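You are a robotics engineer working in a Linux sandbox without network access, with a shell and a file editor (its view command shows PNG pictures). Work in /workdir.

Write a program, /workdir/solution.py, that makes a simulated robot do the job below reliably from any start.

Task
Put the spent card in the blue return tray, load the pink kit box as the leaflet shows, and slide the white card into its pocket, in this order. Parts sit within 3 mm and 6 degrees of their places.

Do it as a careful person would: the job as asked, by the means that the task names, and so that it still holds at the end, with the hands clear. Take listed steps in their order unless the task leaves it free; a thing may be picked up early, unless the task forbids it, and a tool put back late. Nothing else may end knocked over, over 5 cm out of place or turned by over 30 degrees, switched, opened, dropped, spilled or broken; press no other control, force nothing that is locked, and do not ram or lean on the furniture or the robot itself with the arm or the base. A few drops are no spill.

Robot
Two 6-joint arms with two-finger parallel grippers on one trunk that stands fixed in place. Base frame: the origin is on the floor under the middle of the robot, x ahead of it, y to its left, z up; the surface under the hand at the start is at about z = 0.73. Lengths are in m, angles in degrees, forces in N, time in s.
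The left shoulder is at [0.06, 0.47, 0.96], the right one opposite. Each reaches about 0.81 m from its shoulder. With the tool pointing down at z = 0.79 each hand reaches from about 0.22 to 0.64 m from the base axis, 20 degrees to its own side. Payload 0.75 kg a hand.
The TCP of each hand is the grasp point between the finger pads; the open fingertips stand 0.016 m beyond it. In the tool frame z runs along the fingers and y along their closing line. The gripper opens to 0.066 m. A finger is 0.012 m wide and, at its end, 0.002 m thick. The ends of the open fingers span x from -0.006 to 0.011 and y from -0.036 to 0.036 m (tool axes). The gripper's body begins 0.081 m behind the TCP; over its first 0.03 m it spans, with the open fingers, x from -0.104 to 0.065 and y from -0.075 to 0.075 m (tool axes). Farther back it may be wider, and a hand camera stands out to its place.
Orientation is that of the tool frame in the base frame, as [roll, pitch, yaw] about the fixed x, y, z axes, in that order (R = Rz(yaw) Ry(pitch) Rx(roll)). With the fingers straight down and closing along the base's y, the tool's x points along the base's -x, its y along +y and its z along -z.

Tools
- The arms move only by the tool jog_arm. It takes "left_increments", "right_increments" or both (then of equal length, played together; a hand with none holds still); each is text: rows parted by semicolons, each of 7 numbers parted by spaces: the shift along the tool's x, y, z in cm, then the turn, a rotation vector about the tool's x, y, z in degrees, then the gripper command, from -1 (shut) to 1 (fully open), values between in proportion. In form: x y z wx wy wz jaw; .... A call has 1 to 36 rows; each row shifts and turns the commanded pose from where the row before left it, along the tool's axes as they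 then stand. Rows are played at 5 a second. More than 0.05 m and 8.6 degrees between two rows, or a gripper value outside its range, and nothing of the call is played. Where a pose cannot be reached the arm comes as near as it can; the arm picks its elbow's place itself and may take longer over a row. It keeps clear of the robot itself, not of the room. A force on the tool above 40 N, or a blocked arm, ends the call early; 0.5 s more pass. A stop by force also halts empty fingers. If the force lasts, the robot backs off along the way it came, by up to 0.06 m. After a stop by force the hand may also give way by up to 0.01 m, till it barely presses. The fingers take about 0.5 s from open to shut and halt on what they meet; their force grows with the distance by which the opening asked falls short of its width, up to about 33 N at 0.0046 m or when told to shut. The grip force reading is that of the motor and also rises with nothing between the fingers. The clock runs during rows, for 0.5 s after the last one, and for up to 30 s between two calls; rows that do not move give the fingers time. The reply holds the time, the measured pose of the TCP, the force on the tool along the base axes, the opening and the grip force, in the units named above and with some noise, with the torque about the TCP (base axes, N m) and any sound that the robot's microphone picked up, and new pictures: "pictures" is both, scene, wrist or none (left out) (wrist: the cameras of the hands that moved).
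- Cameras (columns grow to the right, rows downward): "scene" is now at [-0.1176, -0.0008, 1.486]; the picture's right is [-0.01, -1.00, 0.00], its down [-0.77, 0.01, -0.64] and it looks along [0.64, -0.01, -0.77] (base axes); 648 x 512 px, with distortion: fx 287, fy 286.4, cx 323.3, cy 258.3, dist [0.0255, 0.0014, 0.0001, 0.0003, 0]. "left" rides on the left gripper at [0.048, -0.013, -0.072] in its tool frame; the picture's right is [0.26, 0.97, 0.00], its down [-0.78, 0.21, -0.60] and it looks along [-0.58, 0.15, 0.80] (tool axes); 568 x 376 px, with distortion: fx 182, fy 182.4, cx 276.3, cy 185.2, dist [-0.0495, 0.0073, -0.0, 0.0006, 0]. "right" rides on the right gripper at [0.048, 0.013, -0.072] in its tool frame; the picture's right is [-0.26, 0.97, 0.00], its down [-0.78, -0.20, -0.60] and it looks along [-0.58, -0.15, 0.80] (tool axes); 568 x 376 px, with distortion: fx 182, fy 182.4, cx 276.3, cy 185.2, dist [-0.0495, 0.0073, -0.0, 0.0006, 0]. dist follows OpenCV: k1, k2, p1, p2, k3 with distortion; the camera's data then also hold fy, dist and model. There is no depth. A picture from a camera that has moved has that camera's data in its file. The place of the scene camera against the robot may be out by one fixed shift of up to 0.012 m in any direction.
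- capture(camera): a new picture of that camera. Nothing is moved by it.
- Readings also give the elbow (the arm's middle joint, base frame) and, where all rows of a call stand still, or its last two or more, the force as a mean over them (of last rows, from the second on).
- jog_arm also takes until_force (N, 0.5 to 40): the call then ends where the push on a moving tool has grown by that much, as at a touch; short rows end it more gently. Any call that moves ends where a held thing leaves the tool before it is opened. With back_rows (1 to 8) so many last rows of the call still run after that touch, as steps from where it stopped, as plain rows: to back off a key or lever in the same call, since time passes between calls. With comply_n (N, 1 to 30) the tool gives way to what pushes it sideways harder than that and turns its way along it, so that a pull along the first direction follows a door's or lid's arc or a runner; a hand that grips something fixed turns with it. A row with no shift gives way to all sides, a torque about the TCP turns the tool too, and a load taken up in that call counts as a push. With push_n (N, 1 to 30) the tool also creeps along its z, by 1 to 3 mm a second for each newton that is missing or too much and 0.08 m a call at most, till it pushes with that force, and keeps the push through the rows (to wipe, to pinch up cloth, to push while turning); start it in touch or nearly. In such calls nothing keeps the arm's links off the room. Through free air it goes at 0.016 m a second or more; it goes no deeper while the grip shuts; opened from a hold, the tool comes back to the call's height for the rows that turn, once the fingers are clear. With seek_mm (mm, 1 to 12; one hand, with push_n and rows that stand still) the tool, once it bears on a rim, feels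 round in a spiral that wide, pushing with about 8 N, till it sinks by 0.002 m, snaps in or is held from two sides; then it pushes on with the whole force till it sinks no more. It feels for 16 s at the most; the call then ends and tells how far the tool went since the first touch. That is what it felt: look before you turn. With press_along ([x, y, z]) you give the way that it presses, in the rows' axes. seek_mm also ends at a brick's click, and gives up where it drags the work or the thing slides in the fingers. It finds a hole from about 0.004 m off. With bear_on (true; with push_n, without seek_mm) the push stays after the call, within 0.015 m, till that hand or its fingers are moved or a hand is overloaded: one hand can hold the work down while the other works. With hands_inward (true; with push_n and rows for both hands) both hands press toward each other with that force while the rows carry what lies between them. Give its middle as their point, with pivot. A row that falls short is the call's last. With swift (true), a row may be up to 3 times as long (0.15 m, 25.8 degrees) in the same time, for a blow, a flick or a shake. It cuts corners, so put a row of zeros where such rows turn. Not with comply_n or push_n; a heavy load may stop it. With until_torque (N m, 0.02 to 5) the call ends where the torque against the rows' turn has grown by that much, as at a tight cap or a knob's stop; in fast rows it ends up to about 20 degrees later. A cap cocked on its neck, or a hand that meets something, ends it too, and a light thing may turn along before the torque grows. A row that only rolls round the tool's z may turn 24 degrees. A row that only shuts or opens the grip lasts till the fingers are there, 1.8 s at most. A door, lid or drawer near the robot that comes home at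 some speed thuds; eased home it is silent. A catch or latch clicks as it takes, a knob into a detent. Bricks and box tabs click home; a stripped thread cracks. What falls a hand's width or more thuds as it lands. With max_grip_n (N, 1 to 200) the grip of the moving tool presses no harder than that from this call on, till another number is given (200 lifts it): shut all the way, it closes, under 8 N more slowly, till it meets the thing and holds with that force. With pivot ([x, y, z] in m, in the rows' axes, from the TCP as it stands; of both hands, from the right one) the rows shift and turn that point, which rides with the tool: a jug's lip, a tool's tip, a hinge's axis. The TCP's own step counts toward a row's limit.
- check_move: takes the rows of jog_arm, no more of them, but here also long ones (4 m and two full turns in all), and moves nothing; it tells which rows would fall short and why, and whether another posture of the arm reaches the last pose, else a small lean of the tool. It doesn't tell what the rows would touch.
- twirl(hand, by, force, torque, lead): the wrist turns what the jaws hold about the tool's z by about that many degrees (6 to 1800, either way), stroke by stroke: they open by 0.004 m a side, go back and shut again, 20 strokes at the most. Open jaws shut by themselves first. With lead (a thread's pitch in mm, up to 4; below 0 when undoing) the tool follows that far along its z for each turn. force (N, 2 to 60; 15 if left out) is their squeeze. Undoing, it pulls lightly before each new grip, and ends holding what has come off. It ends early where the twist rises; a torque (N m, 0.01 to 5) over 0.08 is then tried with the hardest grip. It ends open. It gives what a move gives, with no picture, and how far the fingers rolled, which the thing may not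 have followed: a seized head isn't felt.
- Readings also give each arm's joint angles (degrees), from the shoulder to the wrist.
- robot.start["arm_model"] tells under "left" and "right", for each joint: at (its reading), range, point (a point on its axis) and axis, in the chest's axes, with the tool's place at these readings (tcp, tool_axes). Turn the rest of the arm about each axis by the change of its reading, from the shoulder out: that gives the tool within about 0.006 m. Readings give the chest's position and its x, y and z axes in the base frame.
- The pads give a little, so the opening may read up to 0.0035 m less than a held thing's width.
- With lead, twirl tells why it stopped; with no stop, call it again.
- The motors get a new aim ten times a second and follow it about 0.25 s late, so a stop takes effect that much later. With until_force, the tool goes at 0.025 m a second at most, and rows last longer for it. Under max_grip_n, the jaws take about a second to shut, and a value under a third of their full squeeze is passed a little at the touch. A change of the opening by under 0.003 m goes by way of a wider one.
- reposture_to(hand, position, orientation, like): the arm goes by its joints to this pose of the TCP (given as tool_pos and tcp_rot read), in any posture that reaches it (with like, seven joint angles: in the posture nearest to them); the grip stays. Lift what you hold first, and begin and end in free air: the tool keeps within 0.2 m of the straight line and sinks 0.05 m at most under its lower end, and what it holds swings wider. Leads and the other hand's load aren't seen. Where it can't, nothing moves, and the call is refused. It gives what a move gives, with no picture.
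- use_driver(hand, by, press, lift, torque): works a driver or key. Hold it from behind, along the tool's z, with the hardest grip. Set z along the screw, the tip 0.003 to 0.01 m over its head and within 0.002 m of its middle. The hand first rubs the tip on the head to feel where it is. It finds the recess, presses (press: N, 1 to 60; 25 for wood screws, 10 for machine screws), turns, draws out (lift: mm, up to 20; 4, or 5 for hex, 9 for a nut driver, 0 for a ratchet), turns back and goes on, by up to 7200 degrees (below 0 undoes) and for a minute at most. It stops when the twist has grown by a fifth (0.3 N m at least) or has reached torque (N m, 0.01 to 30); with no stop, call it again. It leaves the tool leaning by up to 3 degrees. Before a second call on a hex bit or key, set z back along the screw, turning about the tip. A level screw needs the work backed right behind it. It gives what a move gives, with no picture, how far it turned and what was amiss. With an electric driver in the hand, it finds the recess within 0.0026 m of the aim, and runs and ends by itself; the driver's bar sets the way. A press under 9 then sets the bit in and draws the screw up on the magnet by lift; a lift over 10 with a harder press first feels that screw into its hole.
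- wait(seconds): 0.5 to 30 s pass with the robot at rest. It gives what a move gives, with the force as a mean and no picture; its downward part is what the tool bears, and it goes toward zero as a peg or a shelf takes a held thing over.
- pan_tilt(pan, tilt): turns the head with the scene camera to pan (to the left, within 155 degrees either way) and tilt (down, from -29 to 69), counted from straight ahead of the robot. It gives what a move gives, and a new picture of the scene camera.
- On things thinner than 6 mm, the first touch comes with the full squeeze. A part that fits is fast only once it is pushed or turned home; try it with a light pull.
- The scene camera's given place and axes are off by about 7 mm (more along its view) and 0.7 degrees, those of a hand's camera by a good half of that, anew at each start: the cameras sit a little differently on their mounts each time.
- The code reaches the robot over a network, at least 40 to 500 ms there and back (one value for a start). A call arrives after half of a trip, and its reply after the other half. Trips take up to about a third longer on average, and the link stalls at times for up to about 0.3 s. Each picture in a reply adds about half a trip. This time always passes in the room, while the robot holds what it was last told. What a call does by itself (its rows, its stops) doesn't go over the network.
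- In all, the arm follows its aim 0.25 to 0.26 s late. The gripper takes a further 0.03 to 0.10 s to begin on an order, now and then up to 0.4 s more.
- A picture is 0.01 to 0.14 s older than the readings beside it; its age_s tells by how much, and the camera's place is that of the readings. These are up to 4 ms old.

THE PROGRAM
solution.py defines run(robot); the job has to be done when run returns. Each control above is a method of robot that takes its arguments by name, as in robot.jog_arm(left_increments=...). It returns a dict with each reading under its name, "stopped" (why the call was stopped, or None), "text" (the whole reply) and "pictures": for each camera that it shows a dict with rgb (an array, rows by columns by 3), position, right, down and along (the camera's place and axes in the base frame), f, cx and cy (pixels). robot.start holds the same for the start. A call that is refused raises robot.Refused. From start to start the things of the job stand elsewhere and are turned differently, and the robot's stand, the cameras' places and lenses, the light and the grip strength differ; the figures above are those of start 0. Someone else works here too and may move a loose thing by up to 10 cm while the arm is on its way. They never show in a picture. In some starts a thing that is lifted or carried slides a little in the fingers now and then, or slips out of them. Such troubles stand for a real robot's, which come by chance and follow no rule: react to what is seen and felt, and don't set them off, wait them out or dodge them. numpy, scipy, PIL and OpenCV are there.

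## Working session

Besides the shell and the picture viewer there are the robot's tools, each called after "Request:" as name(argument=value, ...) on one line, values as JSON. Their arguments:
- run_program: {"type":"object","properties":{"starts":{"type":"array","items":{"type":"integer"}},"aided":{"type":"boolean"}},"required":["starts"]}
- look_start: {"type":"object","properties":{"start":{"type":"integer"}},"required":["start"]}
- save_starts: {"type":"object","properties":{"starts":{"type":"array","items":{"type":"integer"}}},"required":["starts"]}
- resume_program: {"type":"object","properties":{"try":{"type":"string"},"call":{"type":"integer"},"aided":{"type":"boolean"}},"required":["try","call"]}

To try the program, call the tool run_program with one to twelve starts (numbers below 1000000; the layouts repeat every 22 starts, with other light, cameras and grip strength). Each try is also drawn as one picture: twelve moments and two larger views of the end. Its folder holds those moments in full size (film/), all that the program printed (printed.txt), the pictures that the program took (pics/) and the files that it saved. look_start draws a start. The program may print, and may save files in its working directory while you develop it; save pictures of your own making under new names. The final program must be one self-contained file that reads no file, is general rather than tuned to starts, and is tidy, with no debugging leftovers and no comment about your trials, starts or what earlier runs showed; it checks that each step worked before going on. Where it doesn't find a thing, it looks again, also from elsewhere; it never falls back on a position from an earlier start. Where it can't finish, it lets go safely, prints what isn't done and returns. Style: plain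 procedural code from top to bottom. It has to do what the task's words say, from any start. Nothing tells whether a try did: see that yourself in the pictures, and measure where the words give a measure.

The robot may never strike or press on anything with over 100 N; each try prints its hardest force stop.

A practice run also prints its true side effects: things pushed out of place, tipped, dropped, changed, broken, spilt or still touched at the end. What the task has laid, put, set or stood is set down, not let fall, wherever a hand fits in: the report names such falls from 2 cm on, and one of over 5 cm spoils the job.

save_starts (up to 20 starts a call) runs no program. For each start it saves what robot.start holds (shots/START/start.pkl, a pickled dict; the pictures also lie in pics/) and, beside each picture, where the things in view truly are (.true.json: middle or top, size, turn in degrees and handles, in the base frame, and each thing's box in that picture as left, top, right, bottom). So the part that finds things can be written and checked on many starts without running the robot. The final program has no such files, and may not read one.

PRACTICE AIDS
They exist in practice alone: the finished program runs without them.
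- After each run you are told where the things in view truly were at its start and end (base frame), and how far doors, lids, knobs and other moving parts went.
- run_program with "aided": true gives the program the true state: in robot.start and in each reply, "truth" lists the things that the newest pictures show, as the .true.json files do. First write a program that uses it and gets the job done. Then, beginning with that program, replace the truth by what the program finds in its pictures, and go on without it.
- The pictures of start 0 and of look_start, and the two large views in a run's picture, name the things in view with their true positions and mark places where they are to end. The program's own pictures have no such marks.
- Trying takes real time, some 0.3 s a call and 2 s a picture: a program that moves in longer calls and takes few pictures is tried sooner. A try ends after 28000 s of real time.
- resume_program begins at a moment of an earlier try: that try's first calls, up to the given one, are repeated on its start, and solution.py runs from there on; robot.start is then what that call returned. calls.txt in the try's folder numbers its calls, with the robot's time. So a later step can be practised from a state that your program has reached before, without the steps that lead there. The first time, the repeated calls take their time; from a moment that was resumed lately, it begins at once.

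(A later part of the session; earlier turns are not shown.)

```bash
cd /workdir; cat src/10_base.py src/30_motion.py
```

```text
"""Swap the card of the kit box and load the box as its leaflet shows.

Places are 4 x 4 poses in the box's frame: the origin is on the table under the middle of the box,
x points away from the robot, y to the left, z up. Both arms are calibrated against the box with
their own cameras, and every later picture of the box refines that.
"""
import itertools
import math

import cv2
import numpy as np
from scipy.ndimage import gaussian_filter1d
from scipy.sparse.csgraph import dijkstra

DEG = np.pi / 180
SAME = np.eye(4)
HANDS = ("right", "left")
SIDE = {"left": 1, "right": -1}
OTHER = {"left": "right", "right": "left"}

# The arms.
UPPER_ARM = np.array([0.05955, 0, 0.3])
FOREARM, HAND, REACH = 0.3, 0.1997, 0.603
JOINT_LOW = np.array([-130, -80, 12, -168, 8, -170]) * DEG
JOINT_HIGH = np.array([130, 69.5, 165, 168, 122, 170]) * DEG
OPEN = 0.066
PAD = np.array([0.003, 0, 0.008])

# The box.
RIM, FOAM, SLOT_FLOOR = 0.187, 0.1056, 0.074
POCKET = (-0.152, 0, 0.14)
OUTER, RIM_INNER, INNER = (0.1486, 0.198), (0.1364, 0.182), (0.1328, 0.173)
SLOTS = (0.055, -0.055)
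NESTS = {"pin": [(0.07, 0.11), (0, 0.11), (-0.07, 0.11)],
         "stopper": [(0.07, 0), (0, 0), (-0.07, 0)],
         "bump stop": [(0.04, -0.11), (-0.04, -0.11)]}
NEST_FLOOR = {"pin": 0.094, "stopper": 0.097, "bump stop": 0.094}
NEST_RADIUS = {"pin": 0.0158, "stopper": 0.0149, "bump stop": 0.0209}

world = {}
arms = {}
things = []
DICE = np.random.default_rng(0)


class Trouble(Exception):
    """A step did not work."""


def attempt(step, *arguments):
    """Do a step and tell whether it worked; if not, say why."""
    try:
        step(*arguments)
    except (Trouble, world["robot"].Refused) as trouble:
        print(f"Setback: {trouble}.")
        return False
    return True


# ---------------------------------------------------------------- poses and kinematics

def turn(axis, degrees):
    i, j = {"x": (1, 2), "y": (2, 0), "z": (0, 1)}[axis]
    out = SAME.copy()
    out[i, i] = out[j, j] = math.cos(degrees * DEG)
    out[j, i] = math.sin(degrees * DEG)
    out[i, j] = -out[j, i]
    return out


def shift(x, y, z):
    out = SAME.copy()
    out[:3, 3] = x, y, z
    return out


def twist(v):
    """The pose of a shift and a rotation vector."""
    out = shift(*v[:3])
    out[:3, :3] = cv2.Rodrigues(np.array(v[3:], float))[0]
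    return out


def untwist(pose):
    return np.r_[pose[:3, 3], cv2.Rodrigues(np.ascontiguousarray(pose[:3, :3]))[0].ravel()]


def inverse(pose):
    out = SAME.copy()
    out[:3, :3] = pose[:3, :3].T
    out[:3, 3] = -pose[:3, :3].T @ pose[:3, 3]
    return out


def apply(pose, points):
    return np.asarray(points, float) @ pose[:3, :3].T + pose[:3, 3]


def unit(v):
    return v / (np.linalg.norm(v, axis=-1, keepdims=True) + 1e-12)


def yaw_of(pose):
    return np.arctan2(pose[1, 0], pose[0, 0]) / DEG


def lean_of(pose):
    return np.arccos(np.clip(pose[2, 2], -1, 1)) / DEG


def pointing(heading, tilt):
    """The tool pointing down, then tilted forward along the heading."""
    return turn("z", heading) @ turn("y", 180 - tilt)


def blend(a, b, share):
    out = a @ twist(np.r_[0, 0, 0, untwist(inverse(a) @ b)[3:] * share])
    out[:3, 3] = a[:3, 3] + share * (b[:3, 3] - a[:3, 3])
    return out


def chain(hand, q, root=SAME):
    """The tool's pose and the frames of the six joints at the angles q."""
    a = np.asarray(q) / DEG
    waist = root @ shift(*arms[hand]["shoulder"]) @ turn("z", a[0])
    upper = waist @ turn("y", a[1])
    elbow = upper @ shift(*UPPER_ARM) @ turn("y", a[2] - 90)
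    fore = elbow @ shift(FOREARM, 0, 0) @ turn("x", a[3])
    wrist = fore @ turn("y", a[4])
    roll = wrist @ turn("x", a[5])
    return roll @ shift(HAND, 0, 0) @ turn("y", 90), (waist, upper, elbow, fore, wrist, roll)


def joint_twists(frames, about):
    """How each joint shifts the point `about` and turns it, as columns."""
    axes = np.array([f[:3, k] for f, k in zip(frames, (2, 1, 1, 0, 1, 0))])
    return np.vstack([np.cross(axes, about - np.array([f[:3, 3] for f in frames])).T, axes.T])


def solve_joints(hand, poses):
    """The joint angles of tool poses in the robot's frame; not numbers beyond the arm's reach."""
    x, y, z = np.moveaxis(poses[..., :3, 3] - HAND * poses[..., :3, 2] - arms[hand]["shoulder"], -1, 0)
    upper, crook = np.linalg.norm(UPPER_ARM), np.arctan2(UPPER_ARM[0], UPPER_ARM[2])
    cos_bend = (x * x + y * y + z * z - upper ** 2 - FOREARM ** 2) / (2 * upper * FOREARM)
    bend, waist = np.arccos(np.where(np.abs(cos_bend) <= 1, cos_bend, np.nan)), np.arctan2(y, x)
    lift = np.arctan2(np.hypot(x, y), z) - crook - np.arctan2(FOREARM * np.sin(bend), upper + FOREARM * cos_bend)
    ahead, aside, up = np.moveaxis(poses[..., :3, :3], (-2, -1), (0, 1))
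    ahead, aside = ahead * np.cos(waist) + aside * np.sin(waist), aside * np.cos(waist) - ahead * np.sin(waist)
    c, s = np.cos(lift + bend + crook), np.sin(lift + bend + crook)
    ahead, up = ahead * s + up * c, up * s - ahead * c
    return np.stack([waist, lift, bend + crook, np.arctan2(aside[2], -up[2]), np.arccos(np.clip(ahead[2], -1, 1)),
                     np.arctan2(ahead[1], -ahead[0])], -1)


def root_of(hand):
    return shift(*arms[hand]["cal"][:3]) @ world["base"]


def joint_errors(hand, q):
    cal = arms[hand]["cal"]
    return cal[3:9] + cal[9:15] * np.sin(q) + cal[15:21] * np.cos(q)


def true_chain(hand, q):
    return chain(hand, q + joint_errors(hand, q), root_of(hand))


def tool_of(hand):
    return true_chain(hand, arms[hand]["q"])[0]


def mount_of(hand):
    return twist(arms[hand]["cal"][21:]) @ arms[hand]["mount"]


def postures(hand, poses):
    """The joint readings at which the tool truly is at these poses, and whether they are within the joints' ranges."""
    true = solve_joints(hand, inverse(root_of(hand)) @ poses)
    q = true - joint_errors(hand, true - joint_errors(hand, true))
    return q, ((q > JOINT_LOW) & (q < JOINT_HIGH)).all(-1)


def joints_for(hand, pose):
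    q, reached = postures(hand, pose)
    return q if reached else None


def within_reach(hand, pose, reach=REACH):
    """The pose, drawn in toward the shoulder if the arm is too short for it."""
    w = pose[:3, 3] - HAND * pose[:3, 2] - apply(root_of(hand), arms[hand]["shoulder"])
    excess = np.hypot(w[0], w[1]) - np.sqrt(max(reach ** 2 - w[2] ** 2, 0))
    return shift(*(-max(excess, 0) * unit(w[:2])), 0) @ pose


def heading_to(hand, point):
    w = np.asarray(point[:2]) - apply(root_of(hand), arms[hand]["shoulder"])[:2]
    return np.arctan2(w[1], w[0]) / DEG


# ---------------------------------------------------------------- readings

def read_pose(reply, hand):
    roll, pitch, yaw = reply[hand + "_tcp_rot"]
    return shift(*reply[hand + "_tool_pos"]) @ turn("z", yaw) @ turn("y", pitch) @ turn("x", roll)


def note(reply):
    """Keep a reply's readings. The tool's position is read finer than the joints, so it refines them."""
    for hand in HANDS:
        if hand + "_joint angles" not in reply:
            continue
        q = np.array(reply[hand + "_joint angles"])[[0, 1, 3, 4, 5, 6]] * DEG
        q[[0, 3, 5]] *= -SIDE[hand]
        tool, frames = chain(hand, q)
        jac = joint_twists(frames, tool[:3, 3])[:3]
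        miss = np.array(reply[hand + "_tool_pos"]) - tool[:3, 3]
        arms[hand]["q"] = q + jac.T @ np.linalg.solve(jac @ jac.T + 0.03 * np.eye(3), miss)
        arms[hand].update(width=reply[hand + "_grip_width"], joints=list(reply[hand + "_joint angles"]))
    return reply


def camera_pose(picture):
    u, _, v = np.linalg.svd(np.column_stack([picture["right"], picture["down"], picture["along"]]))
    out = shift(*picture["position"])
    out[:3, :3] = u @ v
    return out


def begin(robot):
    start = robot.start
    world.clear()
    world.update(robot=robot, base=np.eye(4), unseen=0.105, setbacks=0)
    things.clear()
    for hand in HANDS:
        pose = read_pose(start, hand)
        picture = robot.capture(camera=hand)["pictures"][hand]
        arms[hand] = dict(shoulder=np.array([0.06, 0.47 * SIDE[hand], 0.96]), command=pose, jaw=1.0,
                          mount=inverse(pose) @ camera_pose(picture), cal=np.zeros(27), sights=[], held=None,
                          lag=np.zeros((2, 6)), unsure=True)
    note(start)


# ---------------------------------------------------------------- things and clearance

# A thing's own frame is at the middle of its foot. Plates are long in x and thin in y.
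SIZES = {"pin": (0.03, 0.03, 0.05), "stopper": (0.031, 0.027, 0.034), "bump stop": (0.04, 0.04, 0.046),
         "divider": (0.262, 0.003, 0.096), "spent card": (0.21, 0.001, 0.074), "white card": (0.21, 0.001, 0.074),
         "tray": (0.235, 0.11, 0.045), "stand": (0.17, 0.15, 0.03)}
# The parts are stacks of round pieces: radius, foot, top. A stopper's first piece is a hexagon.
PIECES = {"pin": [(0.015, 0, 0.007), (0.01, 0.007, 0.05)], "stopper": [(0.0135, 0, 0.012), (0.0118, 0.012, 0.034)],
          "bump stop": [(0.02, 0, 0.03), (0.004, 0.03, 0.046)]}


def size_of(thing):
    return np.array(SIZES[thing["kind"]])


def pose_of(thing):
    return tool_of(thing["hand"]) @ thing["pose"] if thing["at"] == "hand" else thing["pose"]


def middle_of(thing):
    return apply(pose_of(thing), size_of(thing) * (0, 0, 0.5))


def count_of(kind):
    return sum(thing["kind"] == kind for thing in things)


def add(kind, pose):
    things.append(dict(kind=kind, pose=pose, at="rest"))
    return things[-1]


def lose(thing):
    """Strike a thing that is no longer where it was, and note where to begin the search for it."""
    world["lost at"] = middle_of(thing)
    things[:] = [t for t in things if t is not thing]
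    for arm in arms.values():
        if arm["held"] is thing:
            arm["held"] = None


def corners(size):
    return np.array(list(itertools.product((-0.5, 0.5), (-0.5, 0.5), (0, 1)))) * size


def skin(low, high, step=0.012):
    """Points all over the faces of a block."""
    grid = np.array(list(itertools.product(*[np.linspace(a, b, int(np.ceil((b - a) / step)) + 1) for a, b in zip(low, high)])))
    return grid[(np.isclose(grid, low) | np.isclose(grid, high)).any(1)]


def block(low, high, pose=SAME):
    low, high = np.array(low, float), np.array(high, float)
    return inverse(pose @ shift(*(low + high) / 2)), (high - low) / 2


BODY_BLOCKS = [((-0.02, -0.074, -0.1), (0.02, 0.074, -0.08)), ((-0.03, -0.035, -0.1), (0.032, 0.035, -0.085)),
               ((-0.04, -0.02, -0.135), (0.015, 0.02, -0.1)), ((-0.11, -0.022, -0.137), (-0.04, 0.022, -0.096))]
BODY = np.vstack([skin(*b) for b in BODY_BLOCKS])
WRIST = skin((-0.025, -0.033, -0.035), (0.07, 0.033, 0.035), 0.02)
FORE = np.vstack([skin((-0.11, -0.033, -0.035), (0, 0.033, 0.03), 0.025), skin((-0.3, -0.02, -0.02), (-0.11, 0.02, 0.02), 0.04)])
UPPER = skin((-0.04, -0.05, 0), (0.09, 0.05, 0.34), 1)
LENS = skin((-0.009, -0.009, -0.018), (0.009, 0.009, 0), 0.009)
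FINGER = np.array([(x, y, z) for z in np.r_[0.016:-0.076:-0.0065] for x in
                   np.linspace(np.interp(-z, (-0.016, 0.055, 0.076), (-0.002, -0.027, -0.02)),
                               np.interp(-z, (-0.016, 0.035, 0.05, 0.062, 0.076), (0.009, 0.018, 0.03, 0.023, 0.02)), 3)
                   for y in (np.interp(-z, (-0.016, 0.06), (0, 0.006)), np.interp(-z, (-0.016, 0.035), (0.002, 0.0235)))])


def stacked(blocks):
    return np.array([b[0] for b in blocks]), np.array([b[1] for b in blocks])


def box_walls():
    return [block(*b, half) for half in (np.eye(4), turn("z", 180)) for b in (
        ((INNER[0], -OUTER[1], 0), (OUTER[0], OUTER[1], RIM)), ((-OUTER[0], RIM_INNER[1], 0), (OUTER[0], OUTER[1], RIM)),
        ((-OUTER[0], INNER[1], 0), (OUTER[0], OUTER[1], RIM - 0.012)))]


def fixtures():
    """The table with what may stand on it unseen, the box on its track, the leaflet and the robot's own plate."""
    return box_walls() + [
        block((-1, -2, -1), (1, 2, world["unseen"])), block((-0.195, -0.215, 0), (0.2, 0.215, 0.042)),
        block((-0.17, -0.205, 0), (0.17, 0.205, 0.07)), block((-0.14, -0.19, 0), (0.14, 0.19, FOAM)),
        block((-0.16, -0.114, 0.133), (-0.148, 0.114, 0.182)), block((0.19, -0.23, 0), (0.5, 0.23, 0.6)),
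        block((-1, -1, 0), (0.182, 1, 0.872), world["base"])]


def blocks_of(thing, pose):
    x, y, z = size_of(thing) * (0.5, 0.5, 1)
    if thing["kind"] == "tray":
        return [block(*b, pose @ half) for half in (np.eye(4), turn("z", 180))
                for b in (((x - 0.006, -y, 0), (x, y, z)), ((-x, y - 0.006, 0), (x, y, z)))]
    if thing["kind"] in NESTS:
        return [block((-0.9 * r, -0.9 * r, low), (0.9 * r, 0.9 * r, high), pose) for r, low, high in PIECES[thing["kind"]]]
    return [block((-x, -y, 0), (x, y, z), pose)]


def arm_blocks(hand):
    tool, frames = true_chain(hand, arms[hand]["q"])
    return [block(*b, tool) for b in BODY_BLOCKS] + [
        block((-0.03, -0.057, -0.08), (0.065, 0.057, 0.016), tool), block(WRIST.min(0), WRIST.max(0), frames[4]),
        block(FORE.min(0), FORE.max(0), frames[3])]


def obstacles(hand, but=()):
    """All that an arm and what it holds must keep clear of; with no hand named, all but the arms."""
    blocks = fixtures() + (arm_blocks(OTHER[hand]) if hand else [])
    for thing in things:
        if not (hand and thing is arms[hand]["held"]) and not any(thing is t for t in but):
            blocks += blocks_of(thing, pose_of(thing))
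    return stacked(blocks)


def distance(points, blocks, most=0.06):
    """The least distance between points and blocks, up to a limit; below zero where they overlap."""
    frames, halves = blocks
    points = np.ascontiguousarray(points.T)
    low, high = points.min(1), points.max(1)
    away = np.abs(frames[:, :3, :3] @ (low + high) / 2 + frames[:, :3, 3]) - halves
    near = (away - np.abs(frames[:, :3, :3]) @ (high - low) / 2).max(1) < most
    if not near.any():
        return most
    gap = np.abs(frames[near, :3, :3] @ points + frames[near, :3, 3:]) - halves[near, :, None]
    deepest = gap.max(1).min()
    return deepest if deepest < 0 else min(np.sqrt(np.square(np.maximum(gap, 0)).sum(1).min()), most)


def clearance(hand, q, width, blocks, load=None, nimble=1, least=0.06):
    """How near the arm comes to the blocks at these joint readings, if nearer than least.

    load are points that ride with the tool; the fingers' distance counts nimble times.
    """
    if q is None:
        return -1.0
    tool, frames = true_chain(hand, q)
    finger = FINGER + [0, width / 2, 0]
    groups = [apply(tool, np.vstack([finger, finger * [1, -1, 1]])),
              apply(tool, np.vstack([BODY, apply(mount_of(hand), LENS)])),
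              np.vstack([apply(frames[4], WRIST), apply(frames[3], FORE)])]
    for points, factor in zip(groups + ([] if load is None else [apply(tool, load)]), (nimble, 1, 1, 1)):
        least = min(least, distance(points, blocks, least / factor) * factor)
        if least < 0:
            break
    return least


def load_of(hand):
    held = arms[hand]["held"]
    if held is None:
        return None
    x, y, z = size_of(held) * (0.5, 0.5, 1)
    return apply(held["pose"], skin((-x, -y, 0), (x, y, z)))


# ---------------------------------------------------------------- moving

MOST_LAG = np.array([0.4, 1.2, 1.0, 0.7, 0.6, 0.7]) * DEG


def lag_of(hand, q):
    """How far friction and weight keep each joint off its command, after a turn forward and after a turn back."""
    held = arms[hand]["held"]
    reach = UPPER_ARM[0] * np.cos(q[1]) + UPPER_ARM[2] * np.sin(q[1]) + FOREARM * np.sin(q[1] + q[2])
    load = 0.25 * (held is not None and "card" not in held["kind"])
    usual = [[-0.1, 2.8 * reach - 0.85 + load, -0.2, -0.1, 0.1, -0.1], [0.1, 5.6 * reach + load, 0.45, 0.1, 0.45, 0.1]]
    return np.array(usual) * DEG + arms[hand]["lag"]


def heed(reply):
    """Keep a move's readings, and strike what has slipped out of a hand."""
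    note(reply)
    for hand in HANDS:
        if f"({hand} hand): the held thing left" in (reply["stopped"] or "") and arms[hand]["held"] is not None:
            lose(arms[hand]["held"])
    return reply


def reset_command(hand):
    """Rows count from the commanded pose, which no reading tells; so command the pose in which the arm rests as it is."""
    arm, robot = arms[hand], world["robot"]
    arm["command"] = pose = chain(hand, arm["q"] - lag_of(hand, arm["q"]).mean(0))[0]
    angles = [np.arctan2(pose[2, 1], pose[2, 2]) / DEG, np.arcsin(-pose[2, 0]) / DEG, yaw_of(pose)]
    try:
        reply = heed(robot.reposture_to(hand=hand, position=pose[:3, 3].tolist(), orientation=np.array(angles).tolist(), like=arm["joints"]))
        arm["unsure"] = bool(reply["stopped"])
    except robot.Refused:
        arm["unsure"] = True
    #DBG dbg('  reset', hand, arm["unsure"])
    if arm["unsure"]:
        arm["command"] = chain(hand, arm["q"])[0]


def play(hand, commands, rest=0):
    """Send the arm through these joint commands."""
    arm, rows = arms[hand], []
    pose = arm["command"]
    for q in commands:
        goal = chain(hand, q)[0]
        step = untwist(inverse(pose) @ goal)
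        count = int(max(np.linalg.norm(step[:3]) / 0.045, np.linalg.norm(step[3:]) / (8 * DEG))) + 1
        for k in range(count):
            after = blend(pose, goal, 1 / (count - k))
            rows.append(untwist(inverse(pose) @ after) * np.repeat([100, 1 / DEG], 3))
            pose = after
    rows += [np.zeros(6)] * rest
    for k in range(0, len(rows), 36):
        text = "; ".join(" ".join(f"{v:.5f}" for v in (*row, arm["jaw"])) for row in rows[k:k + 36])
        reply = heed(world["robot"].jog_arm(**{hand + "_increments": text}))
        arm["unsure"] |= "out of reach" in reply["text"]
        if reply["stopped"]:
            for each in arms.values():
                each["unsure"] = True
            raise Trouble(f"the {hand} arm {reply['stopped']}")
    arm["command"] = pose


def follow(hand, path, rest=0):
    """Go through these joint readings. Each joint trails its command, so that leads by as much; what is left over is learned."""
    arm = arms[hand]
    if arm["unsure"]:
        reset_command(hand)
    command, last, commands, way = solve_joints(hand, arm["command"]), arm["q"], [], np.zeros(6)
    command = last if np.isnan(command).any() else command
    for q in path:
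        moving = np.abs(q - last) > 0.07 * DEG
        way = np.where(moving, np.sign(q - last), way)
        command = np.where(moving, q - np.where(way > 0, *lag_of(hand, q)), command)
        command[2] = max(command[2], JOINT_LOW[2] + DEG)
        last = np.where(moving, q, last)
        commands.append(command)
    play(hand, commands, rest)
    shares = np.where([way > 0, way < 0], [0.6, 0.8, 0.7, 0.6, 0.6, 0.6], [0.45, 0.1, 0.35, 0.45, 0.45, 0.45])
    #DBG arm['miss'] = (arm["q"] - last) / DEG * (way != 0)
    arm["lag"] = np.clip(arm["lag"] + shares * (arm["q"] - last) * (way != 0), -MOST_LAG, MOST_LAG)


def straight(hand, start, goal, step):
    """The joint readings along a straight line of the tool, or None if it leaves the arm's range."""
    move = untwist(inverse(start) @ goal)
    count = int(max(np.linalg.norm(move[:3]) / step, np.linalg.norm(move[3:]) / (step * 200 * DEG))) + 1
    path = [joints_for(hand, within_reach(hand, blend(start, goal, (k + 1) / count), REACH + 0.002)) for k in range(count)]
    return None if any(q is None for q in path) else path


def glide(hand, goal, step=0.008, rest=1):
    """Move the tool along a straight line, by so much a row."""
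    path = straight(hand, tool_of(hand), goal, step)
    if path is None:
        raise Trouble(f"the {hand} arm does not reach")
    follow(hand, path, rest)


def settle(hand, goal, tolerance=0.001, point=PAD, tries=4):
    """Correct the pose till these points of the tool are within the tolerance of where they should be."""
    for done in range(tries + 1):
        miss = (apply(tool_of(hand), point) - apply(goal, point)) * [1, 1, 0.3]
        #DBG dbg('    settle', miss.ravel() * 1e3)
        if np.linalg.norm(miss, axis=-1).max() < tolerance:
            return True
        if done < tries:
            glide(hand, goal, rest=int(np.abs(miss).max() > 0.003))
    return False


def descend(hand, goal):
    """Lower the tool slowly toward a pose where it may meet something. Being held up there is not learned as friction."""
    lag = arms[hand]["lag"]
    for _ in range(2):
        glide(hand, goal, 0.004)
        if apply(tool_of(hand), PAD)[2] - apply(goal, PAD)[2] < 0.002:
            return
    arms[hand]["lag"] = lag


def rise(hand, height):
    """Lift the tool straight up."""
    goal = shift(0, 0, height) @ tool_of(hand)
    for _ in range(3):
        if goal[2, 3] - tool_of(hand)[2, 3] > 0.3 * height:
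            glide(hand, goal)


def span(a, b):
    """Roughly how far the hand's parts move between two postures."""
    return np.linalg.norm((b - a) * (0.65, 0.65, 0.5, 0.2, 0.22, 0.16), axis=-1)


def sweep(a, b, step=0.04):
    count = int(span(a, b) / step) + 1
    return [a + (b - a) * (k + 1) / count for k in range(count)]


def ways_out(hand, pose):
    """Postures a little way back and up from a pose."""
    found = []
    for back, up in itertools.product((0, 0.03, 0.07), (0, 0.015, 0.04, 0.08, 0.13, 0.2)):
        q = joints_for(hand, within_reach(hand, shift(0, 0, up) @ pose @ shift(0, 0, -back), REACH - 0.002))
        if q is not None and q[4] > 14 * DEG and back + up:
            found.append(q)
    return found


def route(hand, end, blocks, margin):
    """The shortest way to a posture through a roadmap, with this margin wherever the two ends leave room for it."""
    arm = arms[hand]
    load, width = load_of(hand), max(arm["width"], (arm["jaw"] + 1) / 2 * OPEN)
    ends = np.array([arm["q"], end])
    room = np.array([clearance(hand, q, width, blocks, load) for q in ends])

    def spare(q):
        gap = clearance(hand, q, width, blocks, load)
        return gap if gap >= min(margin, *(room * 0.7 - 0.001 - 0.3 * np.maximum(-room, 0) + 0.1 * span(ends, q))) else None

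    def walk(a, b):
        if any(spare(a + (b - a) * share) is None for share in (0.5, 0.25, 0.75)):
            return None
        share, path, length = 0, [a], span(a, b) + 1e-9
        while share < 1:
            gap = spare(path[-1])
            if gap is None:
                return None
            share = min(share + np.clip(min(gap, 0.015 + span(ends, path[-1]).min() / 2), 0.01, 0.045) / length, 1)
            path.append(a + (b - a) * share)
        return path[1:]

    shares = DICE.random((70, 1)) + DICE.normal(size=(70, 6)) * 0.25
    aloft = ends[0] + np.clip(shares, 0, 1) * (ends[1] - ends[0]) + DICE.normal(size=(70, 6)) * 10 * DEG
    aloft[:, 1] -= DICE.random(70) * 55 * DEG
    aloft[:, 2] += DICE.random(70) * 35 * DEG
    nodes = ways_out(hand, tool_of(hand)) + ways_out(hand, true_chain(hand, end)[0]) + list(np.clip(aloft, JOINT_LOW + 10 * DEG, JOINT_HIGH - 5 * DEG))
    nodes = np.array(list(ends) + [q for q in nodes if spare(q) is not None])
    cost, legs = span(nodes[:, None], nodes) + 0.01, {}
    for _ in range(600):
        after = dijkstra(cost, indices=1, return_predecessors=True)[1]
        if after[0] < 0:
            break
        a, path = 0, []
        while a != 1:
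            b = after[a]
            if (a, b) not in legs:
                legs[a, b] = walk(nodes[a], nodes[b])
            if legs[a, b] is None:
                cost[a, b] = cost[b, a] = np.inf
                break
            a, path = b, path + legs[a, b]
        else:
            return path
    return None


def travel(hand, goal, but=()):
    """Go to a pose by a way that keeps well clear of everything."""
    end = joints_for(hand, goal)
    if end is None:
        raise Trouble(f"the {hand} arm does not reach")
    arms[hand]["lag"] = arms[hand]["lag"] * 0.7
    for margin in (0.028, 0.018, 0.01):
        path = route(hand, end, obstacles(hand, but), margin)
        if path is not None:
            return follow(hand, path, rest=2)
    raise Trouble(f"the {hand} arm finds no clear way")


def grip(hand, width, rest=4):
    """Open or shut the fingers to this width."""
    arms[hand]["jaw"] = float(np.clip(2 * width / OPEN - 1, -1, 1))
    play(hand, [], rest)


def home_pose(hand):
    return world["base"] @ shift(0.33, 0.5 * SIDE[hand], 1.08) @ pointing(0, 0)


def go_home(hand):
    if np.linalg.norm(tool_of(hand)[:3, 3] - home_pose(hand)[:3, 3]) > 0.03:
        travel(hand, home_pose(hand))


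def get_ready():
    """Clear the head's view, find the box, and calibrate both arms on it."""
    for hand in HANDS:
        follow(hand, sweep(arms[hand]["q"], joints_for(hand, home_pose(hand))), rest=1)
    find_box()
    for hand in HANDS:
        s, seen, fingers = SIDE[hand], 0, 0
        for x, y, z, swing, tilt, roll in ((-0.1, 0.08, 0.29, 0, 0, 0), (-0.12, 0.12, 0.28, 0, -12, 50),
                                           (-0.16, 0.02, 0.28, -35, 22, -25), (-0.05, 0.08, 0.27, 35, 25, 20),
                                           (-0.02, 0.03, 0.26, 0, 40, 0), (-0.1, 0.16, 0.27, 10, 5, -45)):
            pose = shift(x, s * y, z) @ pointing(heading_to(hand, (x, s * y)) + s * swing, tilt) @ turn("z", s * roll)
            travel(hand, within_reach(hand, pose, 0.59))
            view = hand_view(hand)
            if fingers < 2:
                fingers += sight_fingers(hand, view)
                view["pose"] = tool_of(hand) @ mount_of(hand)
            seen += sight_box(hand, view, rough=seen < 3)
        if seen < 4 or not fingers:
            raise Trouble(f"the {hand} camera does not make out the box")
        arms[hand]["settled"] = True
        calibrate(hand)
        go_home(hand)
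```

```bash
cd /workdir; cat src/50_grasps.py src/60_steps.py src/70_run.py
```

```text
# ---------------------------------------------------------------- choosing grasps

# Where each kind is gripped: along it, how high, its width there, and what speaks against that place.
HOLDS = {"pin": [(0, 0.027, 0.02, 0), (0, 0.034, 0.02, 2), (0, 0.042, 0.02, 8)],
         "stopper": [(0, 0.0215, 0.024, 0), (0, 0.027, 0.024, 5)],
         "bump stop": [(0, 0.023, 0.04, 0), (0, 0.041, 0.008, 7)],
         "divider": [(-x, z, 0.003, 40 * x + cost) for x in (0, 0.03, 0.055, 0.075, 0.095, 0.11) for z, cost in ((0.066, 0), (0.08, 5))],
         "spent card": [(-x, z, 0.001, 25 * x + cost) for x in (0, 0.03, 0.06, 0.08, 0.095) for z, cost in ((0.059, 0), (0.065, 5))]}
HOLDS["white card"] = HOLDS["spent card"]
TILTS = (0, 8, 16, 24, 32, 39, 46, 53, 59, 65, 72, -16, -32)
SIDE_TILTS = (46, 53, 60, 75, 90, 105, 120, 135, 150)
SYMMETRY = {"pin": 10, "bump stop": 10, "stopper": 60, "divider": 180, "spent card": 180, "white card": 180}
LIFTS = {"pin": 0.022, "stopper": 0.022, "bump stop": 0.022, "divider": 0.05, "white card": 0.05, "spent card": 0.06}
LYING = {"pin": 96.6, "stopper": 94, "bump stop": 90}
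SPINS = np.array([turn("z", spin) for spin in range(360)])
# Where the hand does not fit in, a thing that has entered its place is let go this much short of the bottom.
SHORT = {"pin": (0, 0.006), "stopper": (0, 0.004), "bump stop": (0, 0.006), "divider": (0, 0.008, 0.016),
         "white card": (0, 0.012), "spent card": (0,)}
NO_GOOD, DETOUR = -100, 8


def grasps_of(kind, fallen):
    """All the ways to hold that kind, each with the thing's pose in the tool's frame. After a setback, others get a turn."""
    spare = 0.042 if fallen and kind not in NESTS else 0.018
    ways = [(shift(x, 0, z) @ pointing(0, tilt) @ shift(*-PAD), width, spare, cost + (tilt / 40) ** 2 + (tilt < 0))
            for x, z, width, cost in HOLDS[kind] for tilt in TILTS if kind in NESTS or tilt >= 0]
    shallow = shift(*-PAD) @ shift(0, 0, -0.0035)
    if kind in NESTS:
        _, z, width, cost = HOLDS[kind][-1]
        ways += [(shift(0, 0, z) @ pointing(0, tilt) @ shallow, width, 0.018, cost + 6) for tilt in (50, 53, 55, 57, 60)]
    if fallen and kind in NESTS:
        (_, z, width, _), length = HOLDS[kind][0], SIZES[kind][2]
        ways += [(shift(0, 0, z - 0.003 * (tilt > 60)) @ pointing(0, s * tilt) @ shallow, width, 0.012, 2.5)
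                 for tilt in SIDE_TILTS for s in (1, -1)]
        ways += [(shift(0, 0, length / 2) @ turn("x", s) @ pointing(0, 0) @ shallow, length, 0.012, 5) for s in (90, -90)]
    grasps, solid = [], stacked(blocks_of(dict(kind=kind), np.eye(4)))
    for hand, (tool, width, spare, cost) in itertools.product(HANDS, ways):
        if distance(apply(tool, np.vstack([BODY, apply(mount_of(hand), LENS)])), solid, 0.01) > 0.003:
            back = next(b for b in np.r_[0.035:0.2:0.005] if distance(apply(tool, FINGER * [1, 0, 1] - [0, 0, b]), solid) > 0.014)
            grasps += [dict(hand=hand, kind=kind, pose=inverse(turn("z", spin) @ tool), width=width, opening=width + spare,
                            back=back, cost=cost + DICE.random() * world["setbacks"])
                       for spin in (range(0, 60, 10) if kind == "stopper" else (0,))]
    return sorted(grasps, key=lambda grasp: grasp["cost"])


def comfort(q):
    """How well the arm can steer in this posture, and how far it is from its joints' limits: zero at best."""
    a = q.T / DEG
    cramped = np.maximum([(42 - a[2]) / 8, (30 - a[4]) / 7, (a[4] - 100) / 8, (a[1] - 61) / 3], 0)
    return -np.square(cramped).sum(0) - (a[3] / 110) ** 4 - (a[5] / 125) ** 4 - (a[3] / 150) ** 2 - (a[5] / 150) ** 2


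def drawn_back(tools, way):
    """Tool poses drawn back by so much, partly along the fingers and partly upward."""
    direction = unit((tools[..., 2, :3] - [0, 0, 1]) * [1, 0, 1])
    out = tools.copy()
    out[..., :3, 3] += way * (tools[..., :3, :3] @ direction[..., None])[..., 0]
    return out


def best_tool(grasp, place, blocks):
    """The merit of the best tool pose that has the thing at the place, and that pose. The ways up and back count too.

    A thing that is already in the hand is given some slack.
    """
    hand, slack = grasp["hand"], grasp.get("at") == "hand"
    if place["at"] == "hand":
        others_half = block((-1, -0.5, 0), (1, 0.008, 1), shift(0, place["pose"][1, 3], 0) @ turn("z", 90 - 90 * SIDE[hand]))
        blocks = stacked(list(zip(*blocks)) + [others_half])
    tools = place["pose"] @ SPINS[::SYMMETRY[grasp["kind"]]] @ inverse(grasp["pose"])
    q, reached = postures(hand, np.array([tools, shift(0, 0, place["lift"] * (not slack)) @ tools, drawn_back(tools, grasp["back"])]))
    ease = np.where(reached.all(0) & (tools[:, 2, 2] < 0.1), np.minimum(comfort(q[0]), comfort(q[1])), NO_GOOD)
    best, least = (NO_GOOD / 2, None), -0.004 if slack else 0.0025
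    for k in np.argsort(-ease):
        if ease[k] <= best[0]:
            break
        gap = 0.012
        for posture in q[:, k]:
            if gap > least:
                gap = clearance(hand, posture, grasp["opening"], blocks, None, 2.5, gap)
        merit = ease[k] - ((0.012 - gap) * 330) ** 2
        if gap > least and merit > best[0]:
            best = merit, tools[k]
    return best if best[1] is not None else (NO_GOOD, None)


def place_of(thing):
    if thing["at"] == "hand":
        return dict(pose=pose_of(thing), lift=0, at="hand", giver=thing["hand"])
    return dict(pose=thing["pose"], lift=LIFTS[thing["kind"]], at=thing["at"])


def lying(kind, heading):
    return turn("z", heading) @ turn("y", LYING[kind]) @ turn("z", 30)


def resting(kind, attitude, point):
    """The pose of a part in this attitude with its middle over the point and its lowest edge at the point's level."""
    lowest = min(z * attitude[2, 2] - radius * np.sin(lean_of(attitude) * DEG) for radius, *ends in PIECES[kind] for z in ends)
    return shift(*(point - np.r_[attitude[:2, 2] * SIZES[kind][2] / 2, lowest])) @ attitude


def meeting_pose():
    return world["base"] @ shift(0.35, 0, 1.0) @ turn("z", 90)


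def spots_for(kind, fallen):
    """Where a thing may change hands or be gripped anew: the air for plates, else free places on the table."""
    if kind not in NESTS:
        return [dict(pose=meeting_pose(), lift=0, at="hand", giver=hand) for hand in HANDS]
    taken = [middle_of(t)[:2] for t in things if t["at"] == "rest"]
    points = [(-0.228, y, 0) for y in (0, 0.06, -0.06, 0.12, -0.12, 0.18, -0.18, -0.26, 0.28)]
    points += [(-0.23, y, 0) for y in (-0.35, -0.43, -0.51)] + [(x, y, 0.003) for x in (-0.065, -0.125) for y in (-0.33, -0.4)]
    points = [np.array(p) for p in points if all(np.linalg.norm(p[:2] - other) > 0.06 for other in taken)]
    poses = [shift(*p) for p in points]
    if fallen:
        poses += [resting(kind, lying(kind, heading), p) for p in points[:2] + points[-1:] for heading in range(0, 360, 60)]
    return [dict(pose=pose, lift=0.025, at="rest") for pose in poses]


def ends_at(goal):
    """The poses in which a thing may be let go at the goal. At the end of its reach, a hand may lean a part its way."""
    ends = [dict(goal, pose=shift(0, 0, short) @ goal["pose"], lift=goal["lift"] - short, short=short, cost=3 * k)
            for k, short in enumerate(SHORT[goal["kind"]])]
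    for hand in HANDS * (goal["kind"] in NESTS):
        heading = turn("z", heading_to(hand, goal["pose"][:3, 3]))
        ends.append(dict(ends[1], pose=ends[1]["pose"] @ heading @ turn("y", -7) @ heading.T, giver=hand, cost=10))
    return ends


def plan(choice, goal, fallen):
    """The first leg of the best way to the goal for one of these things, or None.

    It gives the thing, the grasp, the tool's pose and where the leg ends. For a thing that is best carried on
    as it is held, the grasp is the thing itself and the pose is that at the leg's end.
    """
    kind, held = goal["kind"], choice[0] if choice[0]["at"] == "hand" else None
    goals = ends_at(goal)
    # Where the hand does not fit over a plate, the closing fingers may lean it over in its slot.
    leans = (0, 13, -13) if fallen and kind not in NESTS and not held else (0,)
    places = [dict(place_of(thing), pose=pose_of(thing) @ turn("x", lean)) for lean in leans for thing in choice]
    choice, places = choice * len(leans), places + goals + spots_for(kind, fallen)
    blocks = [obstacles(None, [thing]) for thing in choice] + [obstacles(None, [held])] * len(places)
    grasps, memo = grasps_of(kind, fallen), {}
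    offered = held and np.linalg.norm(pose_of(held)[:3, 3] - meeting_pose()[:3, 3]) < 0.04

    def tool_at(g, p):
        if (g, p) not in memo:
            memo[g, p] = best_tool(grasps[g], places[p], blocks[p])
        return memo[g, p]

    def leg(a, b, least):
        best = least, None, None
        if held and a == 0 and places[b].get("giver", held["hand"]) == held["hand"]:
            merit, tool = best_tool(held, places[b], blocks[b])
            if merit > least:
                best = merit, held, tool
        for g, grasp in enumerate(grasps if a or offered or not held else []):
            if -grasp["cost"] <= best[0]:
                break
            if (places[a].get("giver") != grasp["hand"] and places[b].get("giver", grasp["hand"]) == grasp["hand"]
                    and tool_at(g, b)[0] - grasp["cost"] > best[0]):
                merit = tool_at(g, a)[0] + tool_at(g, b)[0] - grasp["cost"]
                if merit > best[0]:
                    best = merit, grasp, tool_at(g, a)[1]
        return best

    worth, waiting = np.full(len(places), NO_GOOD * 0.9), list(range(len(choice), len(places)))
    worth[len(choice):][:len(goals)], best = [DETOUR - end["cost"] for end in goals], (NO_GOOD * 0.9, None)
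    while waiting:
        b = max(waiting, key=lambda p: worth[p])
        waiting.remove(b)
        for a in range(len(choice)):
            merit, grasp, tool = leg(a, b, best[0] + 0.3 - worth[b] + DETOUR)
            if grasp is not None:
                best = worth[b] - DETOUR + merit, (choice[a], grasp, tool, places[b])
        for a in (p for p in waiting if places[p]["at"] != "goal"):
            merit, grasp, _ = leg(a, b, max(worth[a], best[0] + DETOUR + 1) - worth[b] + DETOUR)
            if grasp is not None:
                worth[a] = worth[b] - DETOUR + merit
                #DBG places[a]['next'] = grasp, places[b]
    #DBG world['merit'] = best[0]
    return best[1]


# ---------------------------------------------------------------- taking and putting

NUDGES = [(0, 0), (0, 0), (0.0015, 0), (-0.0015, 0), (0, 0.0015), (0, -0.0015)]
CARD_LEAN, CARD_FOOT = 30, 0.038


def feet_of(thing):
    """The points by which a thing's place is judged: the middle of a part's foot, the lower corners of a plate."""
    return np.zeros((1, 3)) if thing["kind"] in NESTS else np.array([[0.5, 0, 0], [-0.5, 0, 0]]) * size_of(thing)


def check_hold(hand, helpers=()):
    """Measure how the thing sits in the fingers. A hand's own camera sees a plate edge on, so the head's helps."""
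    thing = arms[hand]["held"]
    cameras = [hand, *helpers] + ["scene"] * (thing["kind"] not in NESTS)
    views, pads = [look(camera) for camera in cameras], inverse(thing["pose"]) @ shift(*PAD)
    for slide in (1, 3):
        if locate(thing, views, spread_of((3.5 * slide, 0.7, 3.5 * slide), (1, 3 * slide, 1.5), pads)):
            return
    raise Trouble(f"the {thing['kind']} does not show in the {hand} hand")


def open_and_withdraw(hand, grasp):
    grip(hand, grasp["opening"])
    glide(hand, within_reach(hand, drawn_back(tool_of(hand), grasp["back"])))


def close_in(thing, grasp, tool):
    """Bring the open fingers round a thing, aiming anew after each look. Gives False if it is far from where it was."""
    hand, planned, views = grasp["hand"], pose_of(thing), []
    grip(hand, grasp["opening"], rest=0)
    travel(hand, drawn_back(tool, grasp["back"]))
    for back, mm in [(grasp["back"] - 0.012, 6), (0, 2)] + [(0, 2)] * (thing["at"] == "hand"):
        if thing["at"] == "hand":
            check_hold(thing["hand"], [hand])
        else:
            views.append(look(hand))
            if not locate(thing, views, resting_spread(thing, mm)):
                lose(thing)
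                raise Trouble(f"the {thing['kind']} is not where it was")
        moved = untwist(inverse(planned) @ pose_of(thing))
        if back and (np.linalg.norm(moved[:3]) > 0.012 or np.linalg.norm(moved[3:]) > 7 * DEG):
            return False
        goal = drawn_back(pose_of(thing) @ inverse(planned) @ tool, back)
        glide(hand, goal)
    settle(hand, goal, 0.0015)
    return True


def take(thing, grasp, tool):
    """Grip a thing where it rests, or out of the other hand."""
    hand, giver = grasp["hand"], thing["hand"] if thing["at"] == "hand" else None
    if not giver:
        go_home(OTHER[hand])
    if not close_in(thing, grasp, tool):
        return
    grip(hand, 0)
    least = -1 if "card" in thing["kind"] else max(grasp["width"] - 0.0045, 0.4 * grasp["width"])
    gripped = least < arms[hand]["width"] < grasp["width"] + 0.003
    if gripped and giver:
        check_hold(giver, [hand])
        x, _, z = apply(inverse(pose_of(thing)) @ tool_of(hand), PAD) - size_of(thing) * (0, 0, 0.5)
        gripped = (np.abs([x, z]) < size_of(thing)[[0, 2]] / 2 - 0.003).all()
    if not gripped:
        open_and_withdraw(hand, grasp)
        raise Trouble(f"the {hand} hand missed the {thing['kind']}")
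    held, pinched, given = inverse(tool_of(hand)) @ pose_of(thing), apply(inverse(grasp["pose"]), PAD), dict(thing)
    if thing["kind"] not in NESTS:
        held = held @ turn("x", np.arctan(held[1, 2] / held[1, 1]) / DEG)
    thing.update(grasp, at="hand", pose=shift(0, -apply(held, pinched)[1], 0) @ held)
    arms[hand]["held"] = thing
    if giver:
        arms[giver]["held"] = None
        open_and_withdraw(giver, given)
        go_home(giver)
    else:
        thing["origin"] = place_of(given)
        rise(hand, LIFTS[thing["kind"]])
    check_hold(hand)
    x, y, z = apply(inverse(thing["pose"]), PAD) - pinched
    if thing["kind"] in NESTS and np.hypot(x, y) > 0.0065:
        put(hand, thing["origin"], thing["origin"]["pose"] @ inverse(thing["pose"]))
        raise Trouble(f"the {thing['kind']} slid to the edge of the fingers")


def way_in(kind, place):
    """The stages of the last stretch as shifts from where the thing is let go, each with how closely it is to be held."""
    if place["at"] == "rest":
        return [((0, 0, place["lift"]), 0.002), ((0, 0, 0.008), 0.002), ((0, 0, -0.002), 1)]
    if kind in NESTS:
        depth = FOAM - NEST_FLOOR[kind]
        stages, last = [(0, depth + 0.011, 0.002), (0, depth + 0.007, 0.0008)], (0, 0, -0.001)
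    elif kind == "divider":
        stages, last = [(0, 0.122, 0.002), (0, 0.11, 0.001), (0, 0.085, None), (0, 0.04, 0.0012), (0, 0.018, None)], (0, 0, 0.001)
    else:
        stages, last = [(-0.006, 0.058, 0.002), (-0.006, 0.05, 0.001), (0.002, 0.041, None), (0.002, 0.028, None)], (0.001, 0, 0)
    return [((x, 0, z - place["short"]), tolerance) for x, z, tolerance in stages if z > place["short"] + 0.004] + [(last, None)]


def lower(hand, goal, stages, helpers):
    """Bring the held thing down stage by stage, measuring at each. Where it catches, go back up and aim anew."""
    thing = arms[hand]["held"]
    feet, k, snags = feet_of(thing), 0, 0
    check_hold(hand, helpers)
    while k < len(stages):
        offset, tolerance = stages[k]
        pose = shift(*NUDGES[snags], 0) @ shift(*offset) @ goal

        def too_high():
            return (apply(pose_of(thing), feet) - apply(pose, feet))[:, 2].max()

        descend(hand, pose @ inverse(thing["pose"]))
        #DBG dbg('  stage', k, (apply(pose_of(thing), feet) - apply(pose, feet)).ravel() * 1e3, _LOG[-1].get(hand + '_contact_force'), 'el %.0f' % (arms[hand]['q'][2] / DEG), 'lag', arms[hand]['lag'][:, 1:3].T.ravel() / DEG)
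        check_hold(hand, helpers)
        if tolerance:
            settle(hand, pose @ inverse(thing["pose"]), tolerance, apply(thing["pose"], feet))
        elif too_high() > 0.004:
            snags += 1
            #DBG dbg('  SNAG', too_high())
            if snags == len(NUDGES):
                glide(hand, shift(*stages[0][0]) @ goal @ inverse(thing["pose"]))
                raise Trouble(f"the {thing['kind']} does not go in")
            k = max(j for j in range(k) if stages[j][1]) - 1
        k += 1


def is_seated(thing, goal):
    miss = inverse(goal["pose"]) @ thing["pose"]
    spin = yaw_of(miss) % SYMMETRY[thing["kind"]]
    feet = apply(miss @ turn("z", -round(yaw_of(miss) / 180) * 180), feet_of(thing)) - feet_of(thing)
    if thing["kind"] == "stopper" and min(spin, 60 - spin) > 4.5:
        return False
    return np.abs(feet[:, 2]).max() < 0.004 and np.abs(feet[:, :2]).max() < 0.006 and lean_of(miss) < 7


def hover(hand, place, tool):
    """Carry the held thing over the place, with some room for it to slide in the fingers if the arm reaches that high."""
    poses = [within_reach(hand, shift(0, 0, place["lift"] + room) @ tool, REACH - 0.001) for room in (0.014, 0.007, 0)]
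    travel(hand, next((pose for pose in poses if joints_for(hand, pose) is not None), poses[-1]))


def put(hand, place, tool, goal=None):
    """Set the held thing down at a place on its way to the goal, let go, and see how it sits."""
    thing, helpers = arms[hand]["held"], []
    kind, end = thing["kind"], tool @ thing["pose"]
    hover(hand, place, tool)
    if kind not in NESTS and look_at(OTHER[hand], (*end[:2, 3], 0.19), 0.26, 0, 45):
        helpers.append(OTHER[hand])
    lower(hand, end, way_in(kind, place), helpers)
    arms[hand]["held"] = None
    thing.update(at="rest", pose=end)
    open_and_withdraw(hand, thing)
    if place["at"] == "goal":
        spin = round(yaw_of(inverse(goal["pose"]) @ end) / SYMMETRY[kind]) * SYMMETRY[kind]
        thing["pose"], views = goal["pose"] @ turn("z", spin), [look(camera) for camera in [hand, *helpers]]
        if not any(locate(thing, views, spread_of((1.5 * far, 1.5 * far, 2 * far), (1.5 * far, 1.5 * far, 2.5))) for far in (1, 4)):
            lose(thing)
        elif is_seated(thing, goal):
            thing["at"], goal["thing"] = "goal", thing
            return
        raise Trouble(f"the {kind} is not seated")


def set_aside(hand):
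    """Put down what a hand still holds: where it came from, on a free spot, or else gently on what is below it."""
    thing = arms[hand]["held"]
    for place in [thing["origin"]] + spots_for(thing["kind"], False):
        tool = best_tool(thing, place, obstacles(None, [thing]))[1]
        if place["at"] == "rest" and tool is not None and thing["kind"] != "spent card" and attempt(put, hand, place, tool):
            return
    if arms[hand]["held"] is thing:
        blocks, drop = obstacles(hand), 0
        while clearance(hand, joints_for(hand, shift(0, 0, -drop) @ tool_of(hand)), OPEN / 2, blocks, load_of(hand)) > 0.004:
            drop += 0.004
        attempt(descend, hand, shift(0, 0, -drop) @ tool_of(hand))
        thing.update(pose=pose_of(thing), at="rest")
        arms[hand]["held"] = None
        open_and_withdraw(hand, thing)


def tray_place():
    """Where the spent card is set on its edge: along the tray's far side, leaning toward the robot."""
    tray = next(t for t in things if t["kind"] == "tray")["pose"]
    outward = turn("z", heading_to("right", tray[:3, 3]))[:3, 0]
    tray = tray @ turn("z", 0 if tray[:3, 1] @ outward > 0 else 180)
    return dict(pose=tray @ shift(0, CARD_FOOT, 0.003) @ turn("x", CARD_LEAN), lift=0.07, tray=tray)


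def lay_card(hand, tool, goal):
    """Set the card's lower edge on the tray's floor and let the card sink down on one finger."""
    card, tray = arms[hand]["held"], next(t for t in things if t["kind"] == "tray")
    hover(hand, goal, tool)
    if not locate(tray, [look(hand)], resting_spread(tray, 6)):
        lose(tray)
        raise Trouble("the tray is not where it was")
    place = tray_place()
    end = min((place["pose"] @ turn("z", spin) for spin in (0, 180)), key=lambda p: -p[:3, 0] @ pose_of(card)[:3, 0])
    for height in (0.05, 0.008):
        check_hold(hand)
        tool = end @ inverse(card["pose"])
        glide(hand, shift(0, 0, height) @ tool, 0.005)
        settle(hand, shift(0, 0, height) @ tool, 0.0015, apply(card["pose"], feet_of(card)))
    descend(hand, tool)
    card.update(pose=place["tray"] @ shift(0, CARD_FOOT, 0.004) @ turn("x", 90), at="goal")
    arms[hand]["held"] = None
    grip(hand, 0.03)
    tips = apply(inverse(place["tray"]) @ tool, [(PAD[0], y, 0.015) for y in (0.015, -0.015)])
    under = tips[tips[:, 2].argmin()]
    for y, z in ((-0.021, 0.029), (-0.034, 0.039)):
        glide(hand, shift(*place["tray"][:3, :3] @ (0, y - under[1], z - under[2])) @ tool, 0.003)
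        #DBG look(hand)
    rise(hand, 0.06)
    views = look_at(hand, place["tray"][:3, 3], 0.2)
    inside = apply(place["tray"], skin((-0.095, -0.025, 0.005), (0.095, 0.025, 0.005)))
    #DBG dbg('  yellow', share_of(views, "yellow", inside))
    if share_of(views, "yellow", inside) < 0.35:
        lose(card)
        raise Trouble("the spent card does not lie in the tray")
    goal["thing"] = card


# ---------------------------------------------------------------- the job

def goals_in_order():
    """What goes where, in the leaflet's order; far nests before near ones."""
    goals = [dict(kind="spent card")]
    goals += [dict(kind=kind, pose=shift(x, y, NEST_FLOOR[kind]), lift=FOAM - NEST_FLOOR[kind] + 0.012)
              for kind in NESTS for x, y in NESTS[kind]]
    goals += [dict(kind="divider", pose=shift(0, y, SLOT_FLOOR), lift=0.124) for y in SLOTS[::-1]]
    goals.append(dict(kind="white card", pose=shift(*POCKET) @ turn("y", -3) @ turn("z", 90), lift=0.06))
    return [dict(goal, at="goal", thing=None) for goal in goals]


def find_missing(goal):
    for kind in NESTS:
        while count_of(kind) < len(NESTS[kind]):
            search_part(kind)
            #DBG tell(kind)
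    if goal["kind"] == "spent card":
        survey_blue("tray", "right", find_tray)
        goal.update(tray_place())


def advance(goal):
    """Do the next step toward a goal: take a thing, pass it on, or put it down."""
    find_missing(goal)
    kind = goal["kind"]
    choice = [t for t in things if t["kind"] == kind and t["at"] == "hand"]
    choice = choice or [t for t in things if t["kind"] == kind and t["at"] == "rest"]
    if not choice:
        raise Trouble(f"the {kind} is lost")
    fallen = any(lean_of(pose_of(thing)) > 12 for thing in choice)
    leg = plan(choice, goal, fallen) or (not fallen and plan(choice, goal, True))
    if not leg:
        raise Trouble(f"no hand can bring the {kind} to its place")
    thing, grasp, tool, place = leg
    #DBG dbg('PLAN', kind, fmt(pose_of(thing)), '%.1f' % world['merit'], grasp['hand'], 'carry' if grasp is thing else 'take', apply(inverse(grasp['pose']), PAD) * 1e3, fmt(tool), '->', place['at'], fmt(place['pose']))
    if grasp is not thing:
        take(thing, grasp, tool)
    elif place["at"] == "hand":
        hover(thing["hand"], place, tool)
        check_hold(thing["hand"])
    elif kind == "spent card":
        lay_card(thing["hand"], tool, goal)
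    else:
        put(thing["hand"], place, tool, goal)
    #DBG if goal["thing"]: tell(kind)


def take_stock():
    """After a setback, see whether the hands still hold what they held."""
    world["unseen"] = 0
    for hand in HANDS:
        if arms[hand]["held"] is not None:
            attempt(grip, hand, 0, 2)
        if arms[hand]["held"] is not None and not attempt(check_hold, hand) and arms[hand]["width"] < 0.0008:
            lose(arms[hand]["held"])


def achieve(goal):
    """Work toward a goal till it is reached or too much has gone wrong."""
    world["setbacks"] = 0
    for _ in range(30):
        if not attempt(advance, goal):
            #DBG dbg('SETBACK', next(r['t'] for r in reversed(_LOG) if r.get('t'))); tell(goal["kind"])
            world["setbacks"] += 1
            take_stock()
        if goal["thing"] is not None or world["setbacks"] == 7:
            break
    return goal["thing"] is not None


def survey():
    survey_blue("stand", "left", find_stand)
    survey_blue("tray", "right", find_tray)
    survey_parts()
    #DBG [dbg(t['kind'], fmt(t['pose'])) for t in things]


def run(robot):
    goals = goals_in_order()
    begin(robot)
    add("spent card", shift(*POCKET) @ turn("z", 90))
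    if any(attempt(get_ready) for _ in range(2)) and any(attempt(survey) for _ in range(2)):
        for goal in goals:
            if not achieve(goal):
                break
    for hand in HANDS:
        if arms[hand]["held"] is not None:
            attempt(set_aside, hand)
        attempt(go_home, hand)
    undone = [goal["kind"] for goal in goals if goal["thing"] is None]
    print(f"Not in place: {', '.join(undone)}." if undone else "The job is done.")
```

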